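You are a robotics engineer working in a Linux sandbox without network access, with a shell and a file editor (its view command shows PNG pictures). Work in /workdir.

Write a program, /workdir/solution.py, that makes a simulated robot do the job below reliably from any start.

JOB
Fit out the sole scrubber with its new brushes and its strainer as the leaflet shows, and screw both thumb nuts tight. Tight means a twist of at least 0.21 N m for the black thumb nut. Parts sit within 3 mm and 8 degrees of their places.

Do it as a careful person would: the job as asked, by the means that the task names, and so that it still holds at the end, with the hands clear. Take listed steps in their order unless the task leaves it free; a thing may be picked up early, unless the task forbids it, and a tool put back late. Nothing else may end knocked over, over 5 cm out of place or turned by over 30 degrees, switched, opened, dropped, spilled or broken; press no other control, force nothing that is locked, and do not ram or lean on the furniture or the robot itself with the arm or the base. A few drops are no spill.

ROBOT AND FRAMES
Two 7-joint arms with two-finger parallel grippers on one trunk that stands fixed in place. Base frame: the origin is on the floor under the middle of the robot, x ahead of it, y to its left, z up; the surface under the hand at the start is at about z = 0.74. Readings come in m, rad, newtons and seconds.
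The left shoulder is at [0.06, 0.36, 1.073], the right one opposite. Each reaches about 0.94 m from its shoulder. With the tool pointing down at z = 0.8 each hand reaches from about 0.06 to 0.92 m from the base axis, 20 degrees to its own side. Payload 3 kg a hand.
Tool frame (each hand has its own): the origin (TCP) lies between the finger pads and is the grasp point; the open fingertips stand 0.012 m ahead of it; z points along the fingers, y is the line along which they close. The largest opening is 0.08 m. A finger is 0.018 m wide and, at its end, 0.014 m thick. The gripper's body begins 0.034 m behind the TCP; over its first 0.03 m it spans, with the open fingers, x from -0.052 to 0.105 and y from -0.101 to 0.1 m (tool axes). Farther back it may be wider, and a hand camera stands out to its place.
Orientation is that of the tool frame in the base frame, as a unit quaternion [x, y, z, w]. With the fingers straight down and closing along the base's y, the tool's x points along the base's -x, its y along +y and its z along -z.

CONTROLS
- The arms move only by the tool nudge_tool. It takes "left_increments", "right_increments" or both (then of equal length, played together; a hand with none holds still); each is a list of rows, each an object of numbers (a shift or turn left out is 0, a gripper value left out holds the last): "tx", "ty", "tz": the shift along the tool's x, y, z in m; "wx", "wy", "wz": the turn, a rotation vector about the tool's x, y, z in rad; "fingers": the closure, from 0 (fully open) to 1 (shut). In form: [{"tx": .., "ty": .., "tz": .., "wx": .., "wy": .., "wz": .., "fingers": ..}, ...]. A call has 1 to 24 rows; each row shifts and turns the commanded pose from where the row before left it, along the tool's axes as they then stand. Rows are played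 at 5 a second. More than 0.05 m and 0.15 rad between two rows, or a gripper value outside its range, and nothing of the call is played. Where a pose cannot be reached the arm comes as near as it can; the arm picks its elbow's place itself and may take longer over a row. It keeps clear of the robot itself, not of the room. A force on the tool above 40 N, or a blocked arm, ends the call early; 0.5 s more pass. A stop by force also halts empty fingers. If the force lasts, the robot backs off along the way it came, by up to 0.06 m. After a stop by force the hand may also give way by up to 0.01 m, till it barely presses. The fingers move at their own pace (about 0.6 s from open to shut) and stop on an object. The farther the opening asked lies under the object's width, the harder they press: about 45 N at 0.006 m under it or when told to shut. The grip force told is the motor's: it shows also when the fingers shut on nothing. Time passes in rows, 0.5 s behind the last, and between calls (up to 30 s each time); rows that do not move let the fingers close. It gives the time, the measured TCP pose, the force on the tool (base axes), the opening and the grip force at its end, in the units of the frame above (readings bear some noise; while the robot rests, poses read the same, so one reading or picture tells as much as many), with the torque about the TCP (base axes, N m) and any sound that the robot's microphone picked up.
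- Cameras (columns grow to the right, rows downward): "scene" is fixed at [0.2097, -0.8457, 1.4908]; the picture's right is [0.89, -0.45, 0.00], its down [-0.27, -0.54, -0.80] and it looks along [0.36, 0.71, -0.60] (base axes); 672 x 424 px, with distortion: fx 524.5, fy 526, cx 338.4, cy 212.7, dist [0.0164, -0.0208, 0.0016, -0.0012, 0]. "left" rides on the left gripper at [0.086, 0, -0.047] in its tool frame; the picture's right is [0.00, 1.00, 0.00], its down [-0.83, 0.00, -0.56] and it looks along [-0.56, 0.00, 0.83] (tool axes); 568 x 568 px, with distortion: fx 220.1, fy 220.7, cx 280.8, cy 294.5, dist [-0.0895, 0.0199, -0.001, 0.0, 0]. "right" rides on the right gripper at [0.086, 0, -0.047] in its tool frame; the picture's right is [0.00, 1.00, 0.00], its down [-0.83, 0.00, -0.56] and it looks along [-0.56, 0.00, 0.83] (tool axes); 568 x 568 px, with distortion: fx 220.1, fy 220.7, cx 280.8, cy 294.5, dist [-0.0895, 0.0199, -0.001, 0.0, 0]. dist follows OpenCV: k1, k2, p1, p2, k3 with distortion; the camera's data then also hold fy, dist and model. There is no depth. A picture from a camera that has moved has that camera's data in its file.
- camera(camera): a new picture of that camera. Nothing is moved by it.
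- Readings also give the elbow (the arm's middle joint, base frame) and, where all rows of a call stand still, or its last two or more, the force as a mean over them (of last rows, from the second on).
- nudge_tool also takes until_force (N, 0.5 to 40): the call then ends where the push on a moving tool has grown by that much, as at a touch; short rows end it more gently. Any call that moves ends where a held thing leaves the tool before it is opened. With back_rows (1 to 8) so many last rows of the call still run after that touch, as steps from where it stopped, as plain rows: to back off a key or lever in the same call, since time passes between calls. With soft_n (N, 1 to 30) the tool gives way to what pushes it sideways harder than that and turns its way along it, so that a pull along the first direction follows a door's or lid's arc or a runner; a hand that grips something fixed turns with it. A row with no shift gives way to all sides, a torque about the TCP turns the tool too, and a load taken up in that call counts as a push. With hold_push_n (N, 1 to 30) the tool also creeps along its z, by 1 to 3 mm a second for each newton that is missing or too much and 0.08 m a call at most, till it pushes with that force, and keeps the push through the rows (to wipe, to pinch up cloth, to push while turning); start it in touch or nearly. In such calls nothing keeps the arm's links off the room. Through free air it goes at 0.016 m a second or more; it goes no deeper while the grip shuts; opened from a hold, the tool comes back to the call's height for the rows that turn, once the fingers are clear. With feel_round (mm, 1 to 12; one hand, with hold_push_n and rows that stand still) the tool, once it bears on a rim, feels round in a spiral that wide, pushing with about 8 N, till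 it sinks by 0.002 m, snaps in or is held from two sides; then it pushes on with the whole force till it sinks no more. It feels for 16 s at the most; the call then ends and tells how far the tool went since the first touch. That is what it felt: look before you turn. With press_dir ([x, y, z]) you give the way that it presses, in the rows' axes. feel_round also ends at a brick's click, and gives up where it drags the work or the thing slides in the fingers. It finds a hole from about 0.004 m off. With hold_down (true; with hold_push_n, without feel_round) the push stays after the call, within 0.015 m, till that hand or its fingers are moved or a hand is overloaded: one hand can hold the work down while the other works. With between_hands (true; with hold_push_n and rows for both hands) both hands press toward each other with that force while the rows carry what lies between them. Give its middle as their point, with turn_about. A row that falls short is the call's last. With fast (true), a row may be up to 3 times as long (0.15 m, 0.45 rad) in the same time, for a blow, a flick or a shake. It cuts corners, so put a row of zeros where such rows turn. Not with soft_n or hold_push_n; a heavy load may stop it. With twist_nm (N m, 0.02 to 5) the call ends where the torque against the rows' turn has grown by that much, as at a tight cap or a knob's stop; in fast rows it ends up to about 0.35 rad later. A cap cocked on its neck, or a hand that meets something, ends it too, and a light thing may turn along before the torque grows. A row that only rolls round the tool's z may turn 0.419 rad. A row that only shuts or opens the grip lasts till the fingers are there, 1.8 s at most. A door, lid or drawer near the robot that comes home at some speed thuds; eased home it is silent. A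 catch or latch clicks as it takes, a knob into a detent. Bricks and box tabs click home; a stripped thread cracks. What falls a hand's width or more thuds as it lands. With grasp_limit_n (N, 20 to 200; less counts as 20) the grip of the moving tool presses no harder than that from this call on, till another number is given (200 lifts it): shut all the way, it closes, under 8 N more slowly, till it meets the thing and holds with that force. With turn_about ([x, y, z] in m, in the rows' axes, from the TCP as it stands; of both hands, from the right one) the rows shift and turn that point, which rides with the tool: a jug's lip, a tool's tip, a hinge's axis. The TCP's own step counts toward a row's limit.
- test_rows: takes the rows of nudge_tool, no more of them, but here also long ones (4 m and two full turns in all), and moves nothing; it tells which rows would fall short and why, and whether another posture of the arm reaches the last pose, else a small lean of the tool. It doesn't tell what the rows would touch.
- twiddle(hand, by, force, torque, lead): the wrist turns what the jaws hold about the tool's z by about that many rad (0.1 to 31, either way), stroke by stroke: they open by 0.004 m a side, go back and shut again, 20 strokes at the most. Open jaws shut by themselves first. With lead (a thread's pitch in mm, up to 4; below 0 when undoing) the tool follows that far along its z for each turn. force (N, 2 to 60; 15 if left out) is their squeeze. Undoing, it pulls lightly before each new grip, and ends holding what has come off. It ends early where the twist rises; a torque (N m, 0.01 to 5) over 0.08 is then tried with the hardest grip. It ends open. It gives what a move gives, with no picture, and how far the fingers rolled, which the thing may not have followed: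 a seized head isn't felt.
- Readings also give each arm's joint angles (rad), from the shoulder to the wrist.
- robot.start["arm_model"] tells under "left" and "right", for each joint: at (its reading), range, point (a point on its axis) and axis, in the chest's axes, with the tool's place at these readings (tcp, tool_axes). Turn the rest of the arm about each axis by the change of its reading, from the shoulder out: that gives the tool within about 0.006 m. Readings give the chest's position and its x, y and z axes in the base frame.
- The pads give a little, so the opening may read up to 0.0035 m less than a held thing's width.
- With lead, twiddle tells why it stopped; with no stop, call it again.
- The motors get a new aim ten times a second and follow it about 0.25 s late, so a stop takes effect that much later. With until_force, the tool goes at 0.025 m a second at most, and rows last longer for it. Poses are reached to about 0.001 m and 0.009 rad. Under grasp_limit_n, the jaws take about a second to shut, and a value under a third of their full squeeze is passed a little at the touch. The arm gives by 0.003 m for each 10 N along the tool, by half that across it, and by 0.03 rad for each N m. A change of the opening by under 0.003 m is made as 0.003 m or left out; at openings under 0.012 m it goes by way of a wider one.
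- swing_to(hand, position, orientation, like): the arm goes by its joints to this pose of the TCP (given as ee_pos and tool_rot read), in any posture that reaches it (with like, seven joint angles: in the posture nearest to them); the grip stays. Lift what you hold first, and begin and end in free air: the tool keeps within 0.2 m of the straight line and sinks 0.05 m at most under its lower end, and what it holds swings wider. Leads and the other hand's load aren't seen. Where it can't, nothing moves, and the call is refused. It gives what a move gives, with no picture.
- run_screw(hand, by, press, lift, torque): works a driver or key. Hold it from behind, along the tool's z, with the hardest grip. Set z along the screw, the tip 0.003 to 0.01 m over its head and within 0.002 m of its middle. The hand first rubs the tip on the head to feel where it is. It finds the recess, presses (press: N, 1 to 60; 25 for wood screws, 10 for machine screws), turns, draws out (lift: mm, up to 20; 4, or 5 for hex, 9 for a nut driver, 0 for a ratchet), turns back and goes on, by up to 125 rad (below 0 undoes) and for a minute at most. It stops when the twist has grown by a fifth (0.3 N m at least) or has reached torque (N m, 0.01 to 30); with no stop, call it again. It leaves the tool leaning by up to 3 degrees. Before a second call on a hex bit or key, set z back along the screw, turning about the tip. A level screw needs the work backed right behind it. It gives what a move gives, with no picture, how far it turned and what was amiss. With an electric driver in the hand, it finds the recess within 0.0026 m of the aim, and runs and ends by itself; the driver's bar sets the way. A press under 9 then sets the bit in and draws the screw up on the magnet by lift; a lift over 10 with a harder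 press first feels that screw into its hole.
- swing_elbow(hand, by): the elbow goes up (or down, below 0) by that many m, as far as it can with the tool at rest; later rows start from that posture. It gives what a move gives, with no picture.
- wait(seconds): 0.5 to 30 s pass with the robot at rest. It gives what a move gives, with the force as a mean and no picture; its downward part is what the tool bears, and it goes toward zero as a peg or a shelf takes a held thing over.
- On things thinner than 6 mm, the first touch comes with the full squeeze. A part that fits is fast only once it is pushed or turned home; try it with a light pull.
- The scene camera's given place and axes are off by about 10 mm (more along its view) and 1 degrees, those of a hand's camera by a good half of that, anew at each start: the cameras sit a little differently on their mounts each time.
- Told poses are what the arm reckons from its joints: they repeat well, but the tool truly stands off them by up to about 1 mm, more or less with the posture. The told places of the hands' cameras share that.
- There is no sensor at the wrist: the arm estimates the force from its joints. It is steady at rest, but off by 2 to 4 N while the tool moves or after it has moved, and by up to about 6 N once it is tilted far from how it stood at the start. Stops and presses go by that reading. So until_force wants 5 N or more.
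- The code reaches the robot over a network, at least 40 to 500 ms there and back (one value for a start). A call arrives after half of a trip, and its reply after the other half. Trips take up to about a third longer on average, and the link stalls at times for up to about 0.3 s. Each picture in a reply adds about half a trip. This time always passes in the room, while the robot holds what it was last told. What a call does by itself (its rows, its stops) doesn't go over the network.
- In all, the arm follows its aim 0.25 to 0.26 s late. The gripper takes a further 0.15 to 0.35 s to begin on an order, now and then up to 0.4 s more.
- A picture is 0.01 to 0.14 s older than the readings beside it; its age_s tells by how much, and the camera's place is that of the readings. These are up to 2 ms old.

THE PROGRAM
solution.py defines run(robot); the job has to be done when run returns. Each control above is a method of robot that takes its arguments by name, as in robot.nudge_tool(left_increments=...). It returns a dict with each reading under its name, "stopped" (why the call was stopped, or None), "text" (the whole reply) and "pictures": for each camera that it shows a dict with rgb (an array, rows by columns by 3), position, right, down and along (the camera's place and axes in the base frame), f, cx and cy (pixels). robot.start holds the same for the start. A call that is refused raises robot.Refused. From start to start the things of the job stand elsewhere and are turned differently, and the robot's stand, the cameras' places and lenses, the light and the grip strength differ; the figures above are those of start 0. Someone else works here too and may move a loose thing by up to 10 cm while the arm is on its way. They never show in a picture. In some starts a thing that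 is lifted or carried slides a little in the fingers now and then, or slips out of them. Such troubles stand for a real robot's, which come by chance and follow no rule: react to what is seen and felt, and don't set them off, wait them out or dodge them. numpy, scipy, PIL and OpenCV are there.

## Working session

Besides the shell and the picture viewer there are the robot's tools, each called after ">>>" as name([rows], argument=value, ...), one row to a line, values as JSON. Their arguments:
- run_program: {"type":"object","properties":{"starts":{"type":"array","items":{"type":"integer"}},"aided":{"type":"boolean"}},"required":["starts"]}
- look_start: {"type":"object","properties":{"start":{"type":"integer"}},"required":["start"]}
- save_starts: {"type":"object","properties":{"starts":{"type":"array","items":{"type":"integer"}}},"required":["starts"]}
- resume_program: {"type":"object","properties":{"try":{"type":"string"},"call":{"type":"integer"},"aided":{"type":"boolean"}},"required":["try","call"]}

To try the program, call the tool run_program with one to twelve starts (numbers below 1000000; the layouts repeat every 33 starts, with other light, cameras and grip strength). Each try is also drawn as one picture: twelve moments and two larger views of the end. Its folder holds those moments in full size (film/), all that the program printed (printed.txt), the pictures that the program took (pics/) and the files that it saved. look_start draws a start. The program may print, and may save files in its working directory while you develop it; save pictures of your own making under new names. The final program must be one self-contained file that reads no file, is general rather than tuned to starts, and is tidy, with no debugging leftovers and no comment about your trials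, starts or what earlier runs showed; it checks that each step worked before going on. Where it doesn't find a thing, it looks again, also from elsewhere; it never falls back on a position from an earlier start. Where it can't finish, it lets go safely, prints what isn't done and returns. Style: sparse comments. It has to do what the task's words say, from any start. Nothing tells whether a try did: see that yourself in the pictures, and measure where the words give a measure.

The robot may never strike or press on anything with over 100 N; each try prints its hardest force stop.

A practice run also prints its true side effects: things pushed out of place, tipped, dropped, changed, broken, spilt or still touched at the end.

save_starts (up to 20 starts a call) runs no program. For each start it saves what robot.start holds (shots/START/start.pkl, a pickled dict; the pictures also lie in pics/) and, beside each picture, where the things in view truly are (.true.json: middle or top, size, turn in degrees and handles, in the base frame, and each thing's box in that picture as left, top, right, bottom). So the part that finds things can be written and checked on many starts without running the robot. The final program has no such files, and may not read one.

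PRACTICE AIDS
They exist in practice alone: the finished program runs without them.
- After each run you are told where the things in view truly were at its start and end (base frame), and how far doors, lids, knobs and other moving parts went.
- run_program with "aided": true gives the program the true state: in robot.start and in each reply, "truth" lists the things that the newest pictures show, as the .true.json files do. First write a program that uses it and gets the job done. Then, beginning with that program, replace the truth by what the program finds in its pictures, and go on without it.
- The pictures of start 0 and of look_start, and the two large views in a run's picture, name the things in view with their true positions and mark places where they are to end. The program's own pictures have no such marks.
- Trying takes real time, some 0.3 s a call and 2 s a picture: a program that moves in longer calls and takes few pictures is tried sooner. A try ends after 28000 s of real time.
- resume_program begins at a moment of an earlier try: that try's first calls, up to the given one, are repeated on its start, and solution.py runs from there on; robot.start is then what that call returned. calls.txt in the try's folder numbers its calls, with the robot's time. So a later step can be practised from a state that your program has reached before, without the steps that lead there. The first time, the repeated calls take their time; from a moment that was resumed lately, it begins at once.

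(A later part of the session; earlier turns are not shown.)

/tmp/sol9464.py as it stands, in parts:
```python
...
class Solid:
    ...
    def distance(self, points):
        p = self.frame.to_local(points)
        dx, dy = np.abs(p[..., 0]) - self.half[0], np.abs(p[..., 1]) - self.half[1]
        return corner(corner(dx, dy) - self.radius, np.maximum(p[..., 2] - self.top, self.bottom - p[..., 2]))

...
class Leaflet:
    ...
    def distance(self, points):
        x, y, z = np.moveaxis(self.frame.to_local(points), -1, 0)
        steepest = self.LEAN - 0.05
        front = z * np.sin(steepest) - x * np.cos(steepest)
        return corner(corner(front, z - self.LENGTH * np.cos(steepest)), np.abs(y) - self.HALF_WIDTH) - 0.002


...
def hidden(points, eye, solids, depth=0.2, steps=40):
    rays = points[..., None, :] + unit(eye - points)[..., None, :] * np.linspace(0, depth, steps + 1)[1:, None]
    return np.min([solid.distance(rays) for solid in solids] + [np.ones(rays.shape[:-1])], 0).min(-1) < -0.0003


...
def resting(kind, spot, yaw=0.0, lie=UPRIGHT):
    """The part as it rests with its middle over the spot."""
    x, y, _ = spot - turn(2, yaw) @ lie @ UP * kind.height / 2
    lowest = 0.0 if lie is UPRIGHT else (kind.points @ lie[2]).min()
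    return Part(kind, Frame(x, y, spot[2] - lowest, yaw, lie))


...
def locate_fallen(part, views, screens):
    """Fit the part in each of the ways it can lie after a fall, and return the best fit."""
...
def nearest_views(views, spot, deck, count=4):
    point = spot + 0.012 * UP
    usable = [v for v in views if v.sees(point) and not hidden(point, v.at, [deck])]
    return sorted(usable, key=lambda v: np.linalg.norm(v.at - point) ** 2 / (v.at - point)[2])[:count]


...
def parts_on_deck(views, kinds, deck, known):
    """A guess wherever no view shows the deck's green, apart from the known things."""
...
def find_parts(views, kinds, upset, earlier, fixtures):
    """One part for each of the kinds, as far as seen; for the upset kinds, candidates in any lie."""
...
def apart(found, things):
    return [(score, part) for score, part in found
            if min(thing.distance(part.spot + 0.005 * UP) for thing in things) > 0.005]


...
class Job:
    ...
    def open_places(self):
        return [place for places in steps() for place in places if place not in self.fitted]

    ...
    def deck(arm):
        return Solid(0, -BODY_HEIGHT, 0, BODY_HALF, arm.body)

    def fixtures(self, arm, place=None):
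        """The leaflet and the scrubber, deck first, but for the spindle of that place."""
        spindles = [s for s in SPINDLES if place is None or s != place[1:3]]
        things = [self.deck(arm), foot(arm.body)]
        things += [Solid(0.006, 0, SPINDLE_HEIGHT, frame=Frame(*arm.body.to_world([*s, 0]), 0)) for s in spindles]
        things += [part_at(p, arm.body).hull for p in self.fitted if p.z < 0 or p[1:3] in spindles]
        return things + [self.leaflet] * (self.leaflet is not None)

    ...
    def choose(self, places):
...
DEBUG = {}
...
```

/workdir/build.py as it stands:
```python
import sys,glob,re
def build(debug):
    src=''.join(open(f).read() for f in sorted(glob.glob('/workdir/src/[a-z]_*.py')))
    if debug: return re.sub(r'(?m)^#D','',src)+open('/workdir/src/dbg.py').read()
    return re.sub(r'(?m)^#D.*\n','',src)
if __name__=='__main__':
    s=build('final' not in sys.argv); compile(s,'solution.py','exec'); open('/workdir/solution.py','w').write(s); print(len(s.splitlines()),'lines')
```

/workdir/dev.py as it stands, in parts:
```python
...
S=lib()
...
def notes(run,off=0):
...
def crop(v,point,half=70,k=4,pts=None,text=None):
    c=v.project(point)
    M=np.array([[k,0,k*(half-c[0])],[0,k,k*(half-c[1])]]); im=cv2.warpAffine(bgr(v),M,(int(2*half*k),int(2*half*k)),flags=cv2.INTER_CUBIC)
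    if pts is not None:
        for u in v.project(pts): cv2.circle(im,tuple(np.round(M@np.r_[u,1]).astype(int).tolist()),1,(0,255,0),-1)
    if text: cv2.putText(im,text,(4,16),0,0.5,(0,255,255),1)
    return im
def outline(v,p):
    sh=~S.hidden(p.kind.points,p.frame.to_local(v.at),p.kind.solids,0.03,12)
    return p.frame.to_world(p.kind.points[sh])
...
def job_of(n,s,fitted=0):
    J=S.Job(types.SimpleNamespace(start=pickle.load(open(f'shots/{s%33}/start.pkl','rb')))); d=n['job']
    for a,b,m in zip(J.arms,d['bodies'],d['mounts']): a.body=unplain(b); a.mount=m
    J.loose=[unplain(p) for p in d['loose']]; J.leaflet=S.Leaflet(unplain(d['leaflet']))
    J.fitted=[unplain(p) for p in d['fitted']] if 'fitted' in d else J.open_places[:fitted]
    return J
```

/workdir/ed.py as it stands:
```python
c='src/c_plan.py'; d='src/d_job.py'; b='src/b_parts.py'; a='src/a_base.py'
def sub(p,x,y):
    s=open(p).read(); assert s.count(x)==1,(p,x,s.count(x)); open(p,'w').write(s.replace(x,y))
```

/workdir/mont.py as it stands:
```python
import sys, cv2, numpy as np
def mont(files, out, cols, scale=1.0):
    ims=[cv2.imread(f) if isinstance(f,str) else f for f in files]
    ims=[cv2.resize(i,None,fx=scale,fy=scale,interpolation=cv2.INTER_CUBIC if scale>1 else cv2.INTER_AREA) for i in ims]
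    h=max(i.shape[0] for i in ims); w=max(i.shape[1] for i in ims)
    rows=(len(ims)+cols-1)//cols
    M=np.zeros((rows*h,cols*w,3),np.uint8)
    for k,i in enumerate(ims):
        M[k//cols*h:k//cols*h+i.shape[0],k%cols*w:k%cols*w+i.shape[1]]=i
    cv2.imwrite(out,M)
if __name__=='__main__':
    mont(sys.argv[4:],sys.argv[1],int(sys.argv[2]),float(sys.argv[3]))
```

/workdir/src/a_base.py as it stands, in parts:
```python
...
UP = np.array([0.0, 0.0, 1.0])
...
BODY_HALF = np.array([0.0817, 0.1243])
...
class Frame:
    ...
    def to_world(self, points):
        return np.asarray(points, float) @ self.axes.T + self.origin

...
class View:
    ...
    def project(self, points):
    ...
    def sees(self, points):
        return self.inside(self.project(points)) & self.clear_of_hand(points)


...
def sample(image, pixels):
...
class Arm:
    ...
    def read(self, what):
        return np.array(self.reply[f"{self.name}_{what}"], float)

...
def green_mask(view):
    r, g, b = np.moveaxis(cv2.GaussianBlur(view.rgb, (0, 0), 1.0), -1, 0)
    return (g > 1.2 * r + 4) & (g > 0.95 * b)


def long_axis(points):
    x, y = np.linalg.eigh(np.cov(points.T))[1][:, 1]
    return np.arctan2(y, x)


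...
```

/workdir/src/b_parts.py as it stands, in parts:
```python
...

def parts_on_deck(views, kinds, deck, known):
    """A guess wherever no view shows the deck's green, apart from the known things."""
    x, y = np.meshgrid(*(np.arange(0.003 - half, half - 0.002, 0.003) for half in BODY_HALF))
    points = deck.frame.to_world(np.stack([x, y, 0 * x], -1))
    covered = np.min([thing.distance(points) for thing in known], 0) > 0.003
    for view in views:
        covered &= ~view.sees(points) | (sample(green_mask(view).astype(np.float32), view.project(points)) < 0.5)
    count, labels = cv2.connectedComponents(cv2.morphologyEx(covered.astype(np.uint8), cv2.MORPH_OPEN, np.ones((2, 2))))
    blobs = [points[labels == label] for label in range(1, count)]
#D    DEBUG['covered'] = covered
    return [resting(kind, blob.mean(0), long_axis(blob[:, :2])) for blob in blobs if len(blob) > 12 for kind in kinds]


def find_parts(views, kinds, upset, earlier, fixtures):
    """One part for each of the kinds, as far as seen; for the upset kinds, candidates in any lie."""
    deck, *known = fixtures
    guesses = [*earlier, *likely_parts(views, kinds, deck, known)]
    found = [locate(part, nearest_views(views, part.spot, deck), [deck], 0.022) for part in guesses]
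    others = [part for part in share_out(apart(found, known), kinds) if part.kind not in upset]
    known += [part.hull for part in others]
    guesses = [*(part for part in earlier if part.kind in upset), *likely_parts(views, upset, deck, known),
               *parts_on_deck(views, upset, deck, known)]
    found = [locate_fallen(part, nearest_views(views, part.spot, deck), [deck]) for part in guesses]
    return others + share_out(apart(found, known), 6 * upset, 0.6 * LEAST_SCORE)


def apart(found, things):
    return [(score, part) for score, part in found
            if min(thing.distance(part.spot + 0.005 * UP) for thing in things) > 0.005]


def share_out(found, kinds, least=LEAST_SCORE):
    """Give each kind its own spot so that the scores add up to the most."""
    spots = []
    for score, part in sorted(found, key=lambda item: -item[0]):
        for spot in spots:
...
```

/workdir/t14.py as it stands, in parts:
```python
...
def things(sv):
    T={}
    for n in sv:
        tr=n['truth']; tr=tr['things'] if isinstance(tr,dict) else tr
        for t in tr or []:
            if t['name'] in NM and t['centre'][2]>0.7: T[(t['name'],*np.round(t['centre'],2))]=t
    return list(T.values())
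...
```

```bash
cd /workdir && cat > t40.py <<'E'
from dev import *
import time
ns=notes('031_start136')
J=job_of(ns[34],136); arm=J.arms[1]
for lo in (38,52,65):
    views=[n.v for n in ns[lo:lo+12]]
    kinds=[p.kind for p in J.open_places]
    t=time.time()
    L=S.find_parts(views,kinds,[S.STRAINER],J.loose,J.fixtures(arm))
    print(lo,'%.1fs'%(time.time()-t),len(L),[(p.kind.name,p.spot,p.on_deck,round(np.degrees(np.arccos(p.frame.lie[2,2])))) for p in L if p.kind is S.STRAINER], [(round(s,2),p.spot) for s,p in S.DEBUG['found']])
    cov=S.DEBUG['covered']
p=[p for p in L if p.on_deck][0]
ims=[crop(v,p.middle,50,4,outline(v,p)) for v in S.nearest_views(views,p.spot,J.deck(arm))]
ims.append(cv2.resize(np.dstack([cov.astype(np.uint8)*255]*3),(400,400),interpolation=0))
mont(ims,'v/a.png',3)
J.loose=L
t=time.time(); plan=J.choose(J.open_places[:1]); print(time.time()-t, plan.cost, plan.arm.name, plan.pick, plan.put, plan.place)
E
python t40.py
```

```text
38 58.2s 24 [('strainer', array([0.571, 0.051, 0.79 ]), np.True_, 0), ('strainer', array([0.939, 0.285, 0.74 ]), np.False_, 115), ('strainer', array([1.037, 0.417, 0.74 ]), np.False_, 115), ('strainer', array([1.028, 0.281, 0.74 ]), np.False_, 90), ('strainer', array([0.905, 0.268, 0.74 ]), np.False_, 90), ('strainer', array([1.035, 0.371, 0.74 ]), np.False_, 115)] [(0.0, array([0.786, 0.001, 0.74 ])), (0.0, array([ 0.514, -0.061,  0.74 ])), (0.0, array([0.503, 0.002, 0.74 ])), (0.0, array([0.523, 0.157, 0.74 ])), (0.0, array([0.504, 0.067, 0.74 ])), (0.0, array([0.542, 0.234, 0.74 ])), (np.float64(0.11), array([0.628, 0.202, 0.74 ])), (0.0, array([0.648, 0.226, 0.74 ])), (np.float64(0.12), array([ 0.708, -0.222,  0.74 ])), (np.float64(0.12), array([ 0.708, -0.223,  0.74 ])), (0.0, array([0.729, 0.135, 0.74 ])), (0.0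, array([0.744, 0.325, 0.74 ])), (0.0, array([0.777, 0.277, 0.74 ])), (0.0, array([0.834, 0.142, 0.74 ])), (0.0, array([0.833, 0.133, 0.74 ])), (0.0, array([ 0.841, -0.121,  0.74 ])), (0.0, array([ 0.837, -0.053,  0.74 ])), (0.0, array([0.863, 0.656, 0.74 ])), (np.float64(0.12), array([0.905, 0.268, 0.74 ])), (0.0, array([ 0.906, -0.191,  0.74 ])), (0.0, array([ 0.906, -0.427,  0.74 ])), (0.0, array([0.953, 0.593, 0.74 ])), (np.float64(0.16), array([0.939, 0.285, 0.74 ])), (np.float64(0.12), array([ 1.051, -0.554,  0.74 ])), (np.float64(0.14), array([1.028, 0.281, 0.74 ])), (np.float64(0.13), array([1.035, 0.371, 0.74 ])), (np.float64(0.16), array([1.037, 0.417, 0.74 ])), (np.float64(0.35), array([0.571, 0.051, 0.79 ]))]
52 61.2s 22 [('strainer', array([0.923, 0.669, 0.74 ]), np.False_, 115), ('strainer', array([1.036, 0.363, 0.74 ]), np.False_, 115), ('strainer', array([1.036, 0.31 , 0.74 ]), np.False_, 115), ('strainer', array([ 1.033, -0.282,  0.74 ]), np.False_, 115)] [(0.0, array([0.818, 0.013, 0.74 ])), (0.0, array([0.413, 0.074, 0.74 ])), (0.0, array([ 0.503, -0.004,  0.74 ])), (0.0, array([0.501, 0.01 , 0.74 ])), (0.0, array([0.523, 0.143, 0.74 ])), (0.0, array([0.504, 0.076, 0.74 ])), (0.0, array([ 0.546, -0.261,  0.74 ])), (0.0, array([ 0.703, -0.203,  0.74 ])), (np.float64(0.1), array([ 0.727, -0.033,  0.74 ])), (0.0, array([0.728, 0.295, 0.74 ])), (0.0, array([ 0.748, -0.171,  0.74 ])), (0.0, array([0.743, 0.322, 0.74 ])), (0.0, array([ 0.842, -0.367,  0.74 ])), (0.0, array([0.834, 0.158, 0.74 ])), (np.float64(0.1), array([0.831, 0.18 , 0.74 ])), (0.0, array([0.835, 0.054, 0.74 ])), (0.0, array([0.835, 0.104, 0.74 ])), (0.0, array([ 0.842, -0.046,  0.74 ])), (0.0, array([0.89 , 0.292, 0.74 ])), (0.0, array([ 0.921, -0.406,  0.74 ])), (0.0, array([ 0.953, -0.352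,  0.74 ])), (0.0, array([0.953, 0.263, 0.74 ])), (np.float64(0.21), array([0.923, 0.669, 0.74 ])), (np.float64(0.11), array([ 0.983, -0.177,  0.74 ])), (np.float64(0.11), array([ 1.033, -0.411,  0.74 ])), (np.float64(0.14), array([ 1.033, -0.282,  0.74 ])), (np.float64(0.21), array([1.036, 0.31 , 0.74 ])), (np.float64(0.2), array([1.036, 0.363, 0.74 ]))]
65 56.5s 24 [('strainer', array([ 1.019, -0.187,  0.74 ]), np.False_, 90), ('strainer', array([1.039, 0.309, 0.74 ]), np.False_, 115), ('strainer', array([0.701, 0.159, 0.74 ]), np.False_, 90), ('strainer', array([1.038, 0.633, 0.74 ]), np.False_, 115), ('strainer', array([1.038, 0.383, 0.74 ]), np.False_, 115), ('strainer', array([1.037, 0.595, 0.74 ]), np.False_, 115)] [(0.0, array([ 0.818, -0.007,  0.74 ])), (0.0, array([0.414, 0.104, 0.74 ])), (0.0, array([0.415, 0.092, 0.74 ])), (0.0, array([ 0.518, -0.056,  0.74 ])), (0.0, array([0.517, 0.02 , 0.74 ])), (0.0, array([0.501, 0.106, 0.74 ])), (0.0, array([0.517, 0.16 , 0.74 ])), (0.0, array([ 0.723, -0.244,  0.74 ])), (np.float64(0.11), array([0.725, 0.046, 0.74 ])), (0.0, array([0.726, 0.083, 0.74 ])), (np.float64(0.12), array([0.726, 0.131, 0.74 ])), (np.float64(0.15), array([0.701, 0.159, 0.74 ])), (0.0, array([0.729, 0.132, 0.74 ])), (0.0, array([0.745, 0.322, 0.74 ])), (0.0, array([0.759, 0.104, 0.74 ])), (0.0, array([0.809, 0.262, 0.74 ])), (0.0, array([0.834, 0.197, 0.74 ])), (0.0, array([0.839, 0.088, 0.74 ])), (0.0, array([0.896, 0.654, 0.74 ])), (0.0, array([0.872, 0.287, 0.74 ])), (0.0, array([ 0.911, -0.196,  0.74 ])), (0.0, array([0.945, 0.262, 0.74 ])), (0.0, array([ 0.944, -0.377,  0.74 ])), (np.float64(0.12), array([ 1.039, -0.307,  0.74 ])), (np.float64(0.17), array([ 1.019, -0.187,  0.74 ])), (np.float64(0.28), array([1.039, 0.309, 0.74 ])), (np.float64(0.17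), array([1.038, 0.383, 0.74 ])), (np.float64(0.2), array([1.037, 0.595, 0.74 ])), (np.float64(0.24), array([1.038, 0.633, 0.74 ]))]Traceback (most recent call last):
  File "/workdir/t40.py", line 12, in <module>
    p=[p for p in L if p.on_deck][0]
      ~~~~~~~~~~~~~~~~~~~~~~~~~~~^^^
IndexError: list index out of range
```

```bash
cd /workdir && cat > t40.py <<'E'
from dev import *
import time
ns=notes('031_start136')
J=job_of(ns[34],136); arm=J.arms[1]
ims=[]
for lo in (38,52,65):
    views=[n.v for n in ns[lo:lo+12]]
    deck,*known=J.fixtures(arm)
    G=S.parts_on_deck(views,[S.STRAINER],deck,known)
    print([g.spot for g in G])
    cov=S.DEBUG['covered']
    spot=np.array([0.571,0.051,0.79])
    ims+=[crop(v,spot,50,3) for v in S.nearest_views(views,spot,deck)]
    ims.append(cv2.resize(np.dstack([cov.astype(np.uint8)*255]*3),(300,300),interpolation=0))
mont(ims,'v/a.png',5)
E
python t40.py
```

```text
[array([0.576, 0.058, 0.79 ])]
[]
[]
```

View /workdir/v/a.png

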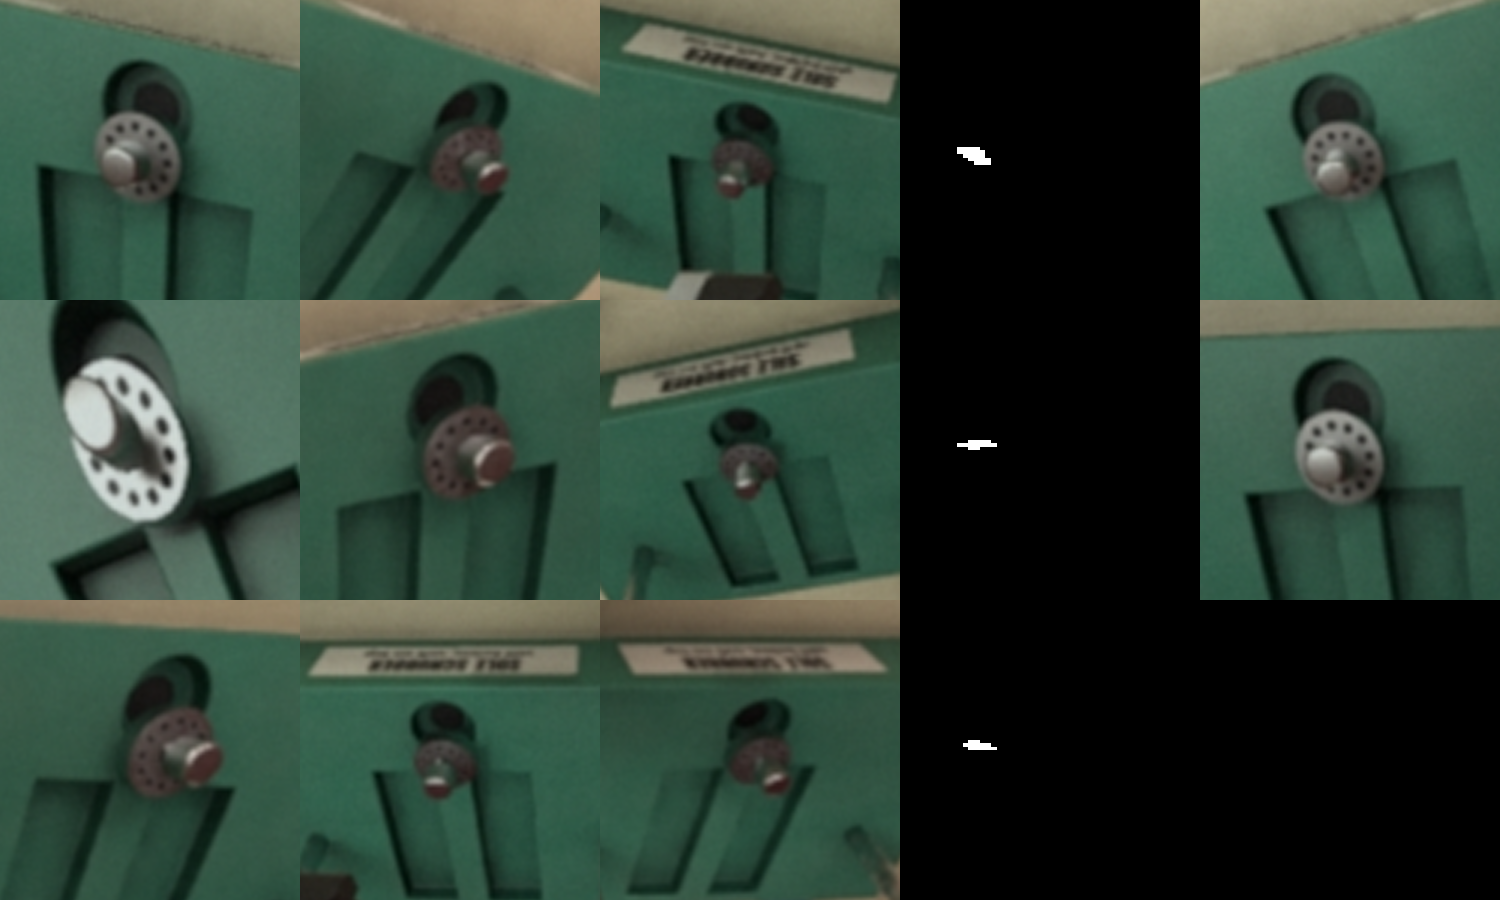

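```bash
cd /workdir && grep -l "MISHAP" runs/03[01]*/log.txt | head -20; cat > t40.py <<'E'
from dev import *
import time
def vote(views,deck,z):
    x, y = np.meshgrid(*(np.arange(0.003 - half, half - 0.002, 0.003) for half in S.BODY_HALF))
    points = deck.frame.to_world(np.stack([x, y, 0 * x+z], -1))
    seen=np.array([v.sees(points) for v in views]); g=np.array([S.sample(S.green_mask(v).astype(np.float32), v.project(points)) for v in views])
    return points,((1-g)*seen).sum(0)/np.maximum(seen.sum(0),1)
ims=[]
import glob
cases=[('031_start136',136,k) for k in (34,51,64,79)]
for r in sorted(glob.glob('runs/03[01]*')):
    ns=notes(r); idx=[i for i,n in enumerate(ns) if n['label']=='survey'][1:2]
    if '136' not in r: cases+=[(r,int(r.split('start')[1]),i) for i in idx]
for r,s,k in cases[:16]:
    ns=notes(r); J=job_of(ns[k],s); arm=J.arms[1]
    views=[n.v for n in ns[:k] if n['label']=='sv'][-12:]
    deck,*known=J.fixtures(arm)
    P,m=vote(views,deck,0.003)
    free=np.min([t.distance(P) for t in known],0)>0.003
    im=np.dstack([m*255]*3).astype(np.uint8); im[(m>0.6)&free]=(0,0,255); im[~free]=im[~free]*[1,0.5,0.3]
    im=cv2.resize(im,None,fx=3.5,fy=3.5,interpolation=0); cv2.putText(im,'%d f%d'%(s,len(J.fitted)),(4,16),0,0.5,(0,255,255),1); ims.append(im)
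mont(ims,'v/a.png',8)
E
python t40.py
```

```text
runs/030_start103/log.txt
runs/030_start116/log.txt
runs/030_start121/log.txt
runs/030_start122/log.txt
runs/030_start129/log.txt
runs/031_start134/log.txt
runs/031_start135/log.txt
runs/031_start136/log.txt
runs/031_start137/log.txt
runs/031_start138/log.txt
runs/031_start141/log.txt
runs/031_start143/log.txt
```

View /workdir/v/a.png

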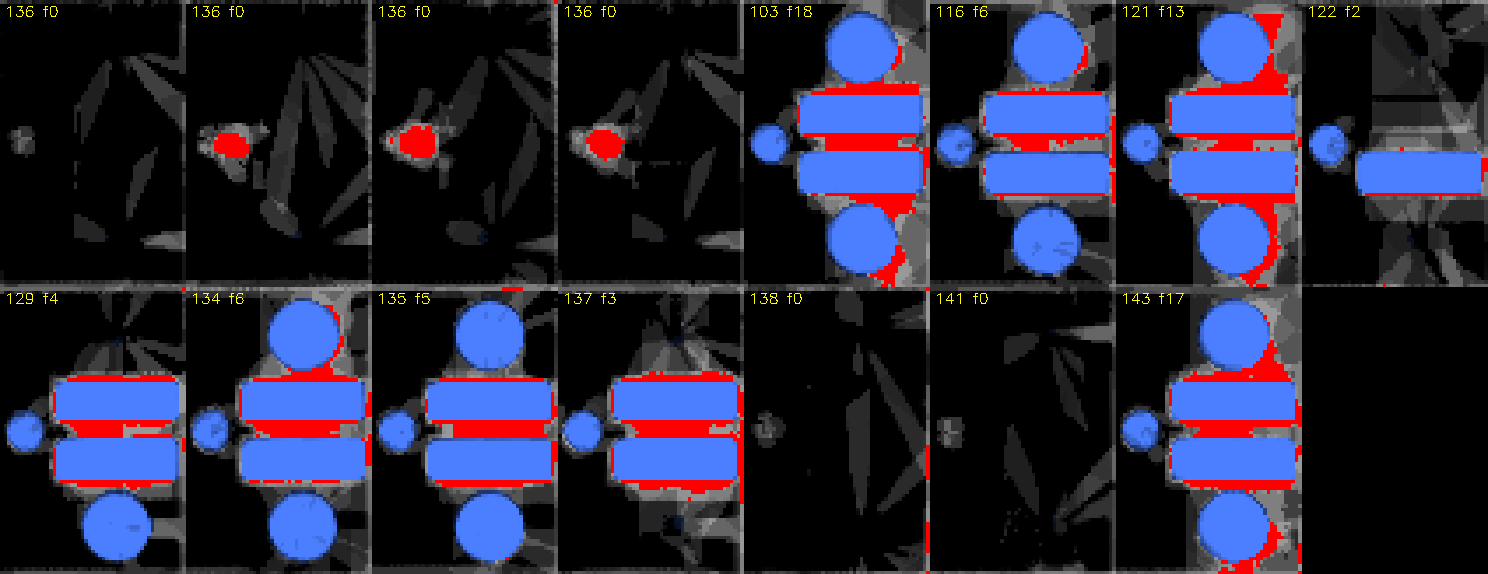

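```bash
cd /workdir && python - <<'E'
from ed import *
s=open(b).read()
i=s.index('def parts_on_deck'); j=s.index('def find_parts')
s=s[:i]+'''def parts_on_deck(views, kinds, deck, known):
    """A guess wherever most views miss the deck's green, apart from the known things."""
    x, y = np.meshgrid(*(np.arange(0.003 - half, half - 0.002, 0.003) for half in BODY_HALF))
    points = deck.frame.to_world(np.stack([x, y, np.full_like(x, 0.003)], -1))
    near = [thing for thing in known if thing.distance(points).min() < 0.03]
    votes = np.zeros(x.shape)
    for view in views:
        green = sample(green_mask(view).astype(np.float32), view.project(points))
        votes += (0.4 - green) * (view.sees(points) & ~hidden(points, view.at, near, 0.12, 20))
    covered = cv2.morphologyEx((votes > 0.3).astype(np.uint8), cv2.MORPH_OPEN, np.ones((4, 4)))
    count, labels = cv2.connectedComponents(covered)
#D    DEBUG['covered'] = covered; DEBUG['votes'] = votes
    blobs = [points[labels == label] - 0.003 * UP for label in range(1, count)]
    return [resting(kind, blob.mean(0), long_axis(blob[:, :2])) for blob in blobs for kind in kinds]


'''+s[j:]
open(b,'w').write(s)
E
cat > t40.py <<'E'
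from dev import *
import time
ims=[]
import glob
cases=[('031_start136',136,k) for k in (34,51,64,79)]
for r in sorted(glob.glob('runs/03[01]*')):
    ns=notes(r); idx=[i for i,n in enumerate(ns) if n['label']=='survey'][1:2]
    if '136' not in r: cases+=[(r,int(r.split('start')[1]),i) for i in idx]
for r,s,k in cases[:16]:
    ns=notes(r); J=job_of(ns[k],s); arm=J.arms[1]
    views=[n.v for n in ns[:k] if n['label']=='sv'][-12:]
    deck,*known=J.fixtures(arm)
    t=time.time(); G=S.parts_on_deck(views,[S.STRAINER],deck,known); print(s,'%.1f'%(time.time()-t),[g.spot for g in G])
    m=np.clip(S.DEBUG['votes']/6+0.5,0,1)
    im=np.dstack([m*255]*3).astype(np.uint8); im[S.DEBUG['covered']>0]=(0,0,255)
    im=cv2.resize(im,None,fx=3.5,fy=3.5,interpolation=0); cv2.putText(im,'%d f%d'%(s,len(J.fitted)),(4,16),0,0.5,(0,255,255),1); ims.append(im)
mont(ims,'v/a.png',8)
E
python t40.py
```

```text
136 0.2 []
136 0.1 [array([0.576, 0.055, 0.79 ])]
136 0.1 [array([0.577, 0.053, 0.79 ])]
136 0.1 [array([0.577, 0.054, 0.79 ])]
103 0.4 [array([0.626, 0.062, 0.79 ]), array([0.658, 0.062, 0.79 ])]
116 0.3 []
121 0.4 [array([ 0.649, -0.057,  0.79 ]), array([ 0.661, -0.004,  0.79 ]), array([0.667, 0.05 , 0.79 ])]
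122 0.2 []
129 0.3 [array([0.672, 0.092, 0.791])]
134 0.3 []
135 0.3 [array([0.606, 0.142, 0.79 ])]
137 0.2 [array([0.637, 0.062, 0.79 ]), array([0.673, 0.092, 0.79 ])]
138 0.1 []
141 0.1 []
143 0.4 [array([ 0.632, -0.055,  0.79 ]), array([ 0.601, -0.007,  0.79 ]), array([ 0.67 , -0.003,  0.79 ]), array([0.667, 0.051, 0.79 ])]
```

View /workdir/v/a.png

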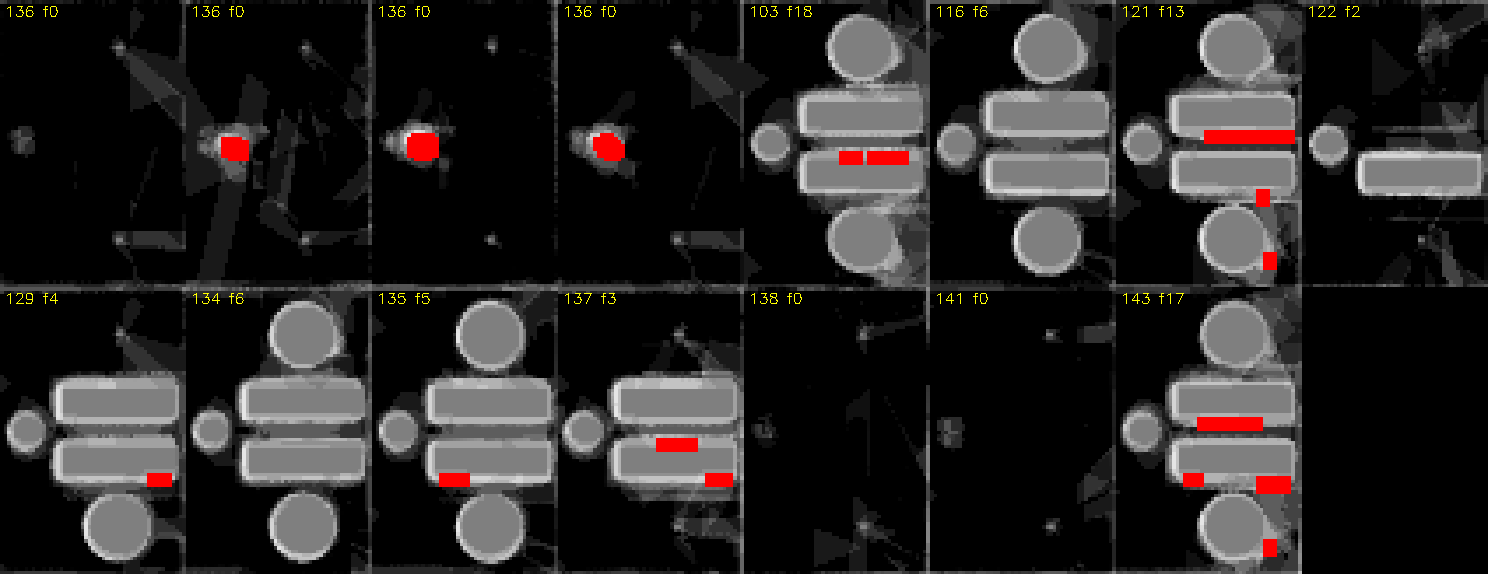

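```bash
cd /workdir && python - <<'E'
from ed import *
sub(b,'''    covered = cv2.morphologyEx((votes > 0.3).astype(np.uint8), cv2.MORPH_OPEN, np.ones((4, 4)))
    count, labels = cv2.connectedComponents(covered)
''','''    covered = (votes > 0.3) & (np.min([thing.distance(points) for thing in near], 0) > 0.004)
    count, labels = cv2.connectedComponents(cv2.morphologyEx(covered.astype(np.uint8), cv2.MORPH_OPEN, np.ones((3, 3))))
''')
sub(b,'''def apart(found, things):
    return [(score, part) for score, part in found
            if min(thing.distance(part.spot + 0.005 * UP) for thing in things) > 0.005]
''','''def apart(found, things):
    """Those fits that leave room for the things; on the crowded deck, the whole outline has to."""
    def room(part):
        if part.on_deck:
            return min(thing.distance(part.frame.to_world(part.kind.points)).min() for thing in things) + 0.002
        return min(thing.distance(part.spot + 0.005 * UP) for thing in things) - 0.005

    return [(score, part) for score, part in found if room(part) > 0]
''')
E
cat > t40.py <<'E'
from dev import *
import time
ims=[]
import glob
cases=[('031_start136',136,k) for k in (34,51,64,79)]
for r in sorted(glob.glob('runs/03[01]*')+glob.glob('runs/02[89]*')):
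    try: ns=notes(r)
    except Exception as e: print(r,e); continue
    idx=[i for i,n in enumerate(ns) if n['label']=='survey'][1:2]
    if '136' not in r: cases+=[(r,int(r.split('start')[1]),i) for i in idx]
for r,s,k in cases:
    ns=notes(r); J=job_of(ns[k],s); arm=J.arms[1]
    views=[n.v for n in ns[:k] if n['label']=='sv'][-12:]
    deck,*known=J.fixtures(arm)
    G=S.parts_on_deck(views,[J.open_places[0].kind],deck,known)
    F=[S.locate_fallen(p,S.nearest_views(views,p.spot,deck),[deck]) for p in G]
    print(s,len(J.fitted),J.open_places[0].kind.name,[round(f[0],2) for f in F],[(round(f[0],2),f[1].spot,f[1].upright) for f in S.apart(F,known)])
    if s==136 and F:
        J.loose=[p for p in J.loose if p.kind is not S.STRAINER]+[F[0][1]]
        plan=J.choose(J.open_places[:1]); print('   plan',plan.cost, plan.arm.name, plan.pick, plan.put, bool(plan.place))
E
python t40.py
```

```text
136 0 strainer [] []
136 0 strainer [np.float64(0.35)] [(np.float64(0.35), array([0.571, 0.05 , 0.79 ]), True)]
   plan 0.07351784085470761 left [ 0.571  0.05   0.816 -0.175  0.     0.   ] [ 0.558  0.049  0.803 -0.175  0.     0.   ] True
136 0 strainer [np.float64(0.33)] [(np.float64(0.33), array([0.572, 0.049, 0.79 ]), True)]
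   plan 0.13146693365820075 left [0.572 0.049 0.816 0.    0.    0.   ] [ 0.558  0.049  0.803 -0.175  0.     0.   ] True
136 0 strainer [np.float64(0.33)] [(np.float64(0.33), array([0.57 , 0.051, 0.79 ]), True)]
   plan 0.04791439832672511 left [ 0.57   0.051  0.816 -0.175  0.     0.   ] [ 0.558  0.049  0.803 -0.175  0.     0.   ] True
100 1 red strip brush [] []
101 2 red strip brush [] []
108 4 splash disc [] []
109 8 spacer [] []
117 5 black ring [] []
118 0 strainer [] []
119 8 spacer [] []
123 0 strainer [] []
130 10 blue ring [0.0] []
131 1 red strip brush [] []
103 0 strainer [] []
107 7 spacer [np.float64(0.11)] []
110 3 splash disc [] []
111 3 splash disc [] []
112 12 spacer [np.float64(0.16)] []
113 2 red strip brush [] []
114 11 spacer [np.float64(0.14), 0.0] [(np.float64(0.14), array([0.681, 0.112, 0.79 ]), False), (0.0, array([0.666, 0.163, 0.79 ]), True)]
115 12 spacer [np.float64(0.14)] []
99 2 red strip brush [] []
103 18 thumb nut [] []
116 6 black ring [] []
121 13 white ring [0.0] []
122 2 red strip brush [] []
129 4 splash disc [] []
134 6 black ring [] []
135 5 black ring [] []
137 3 splash disc [] []
138 0 strainer [] []
141 0 strainer [] []
143 17 thumb nut [np.float64(0.13)] []
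```

```bash
cd /workdir && python build.py
```

```text
1447 lines
```

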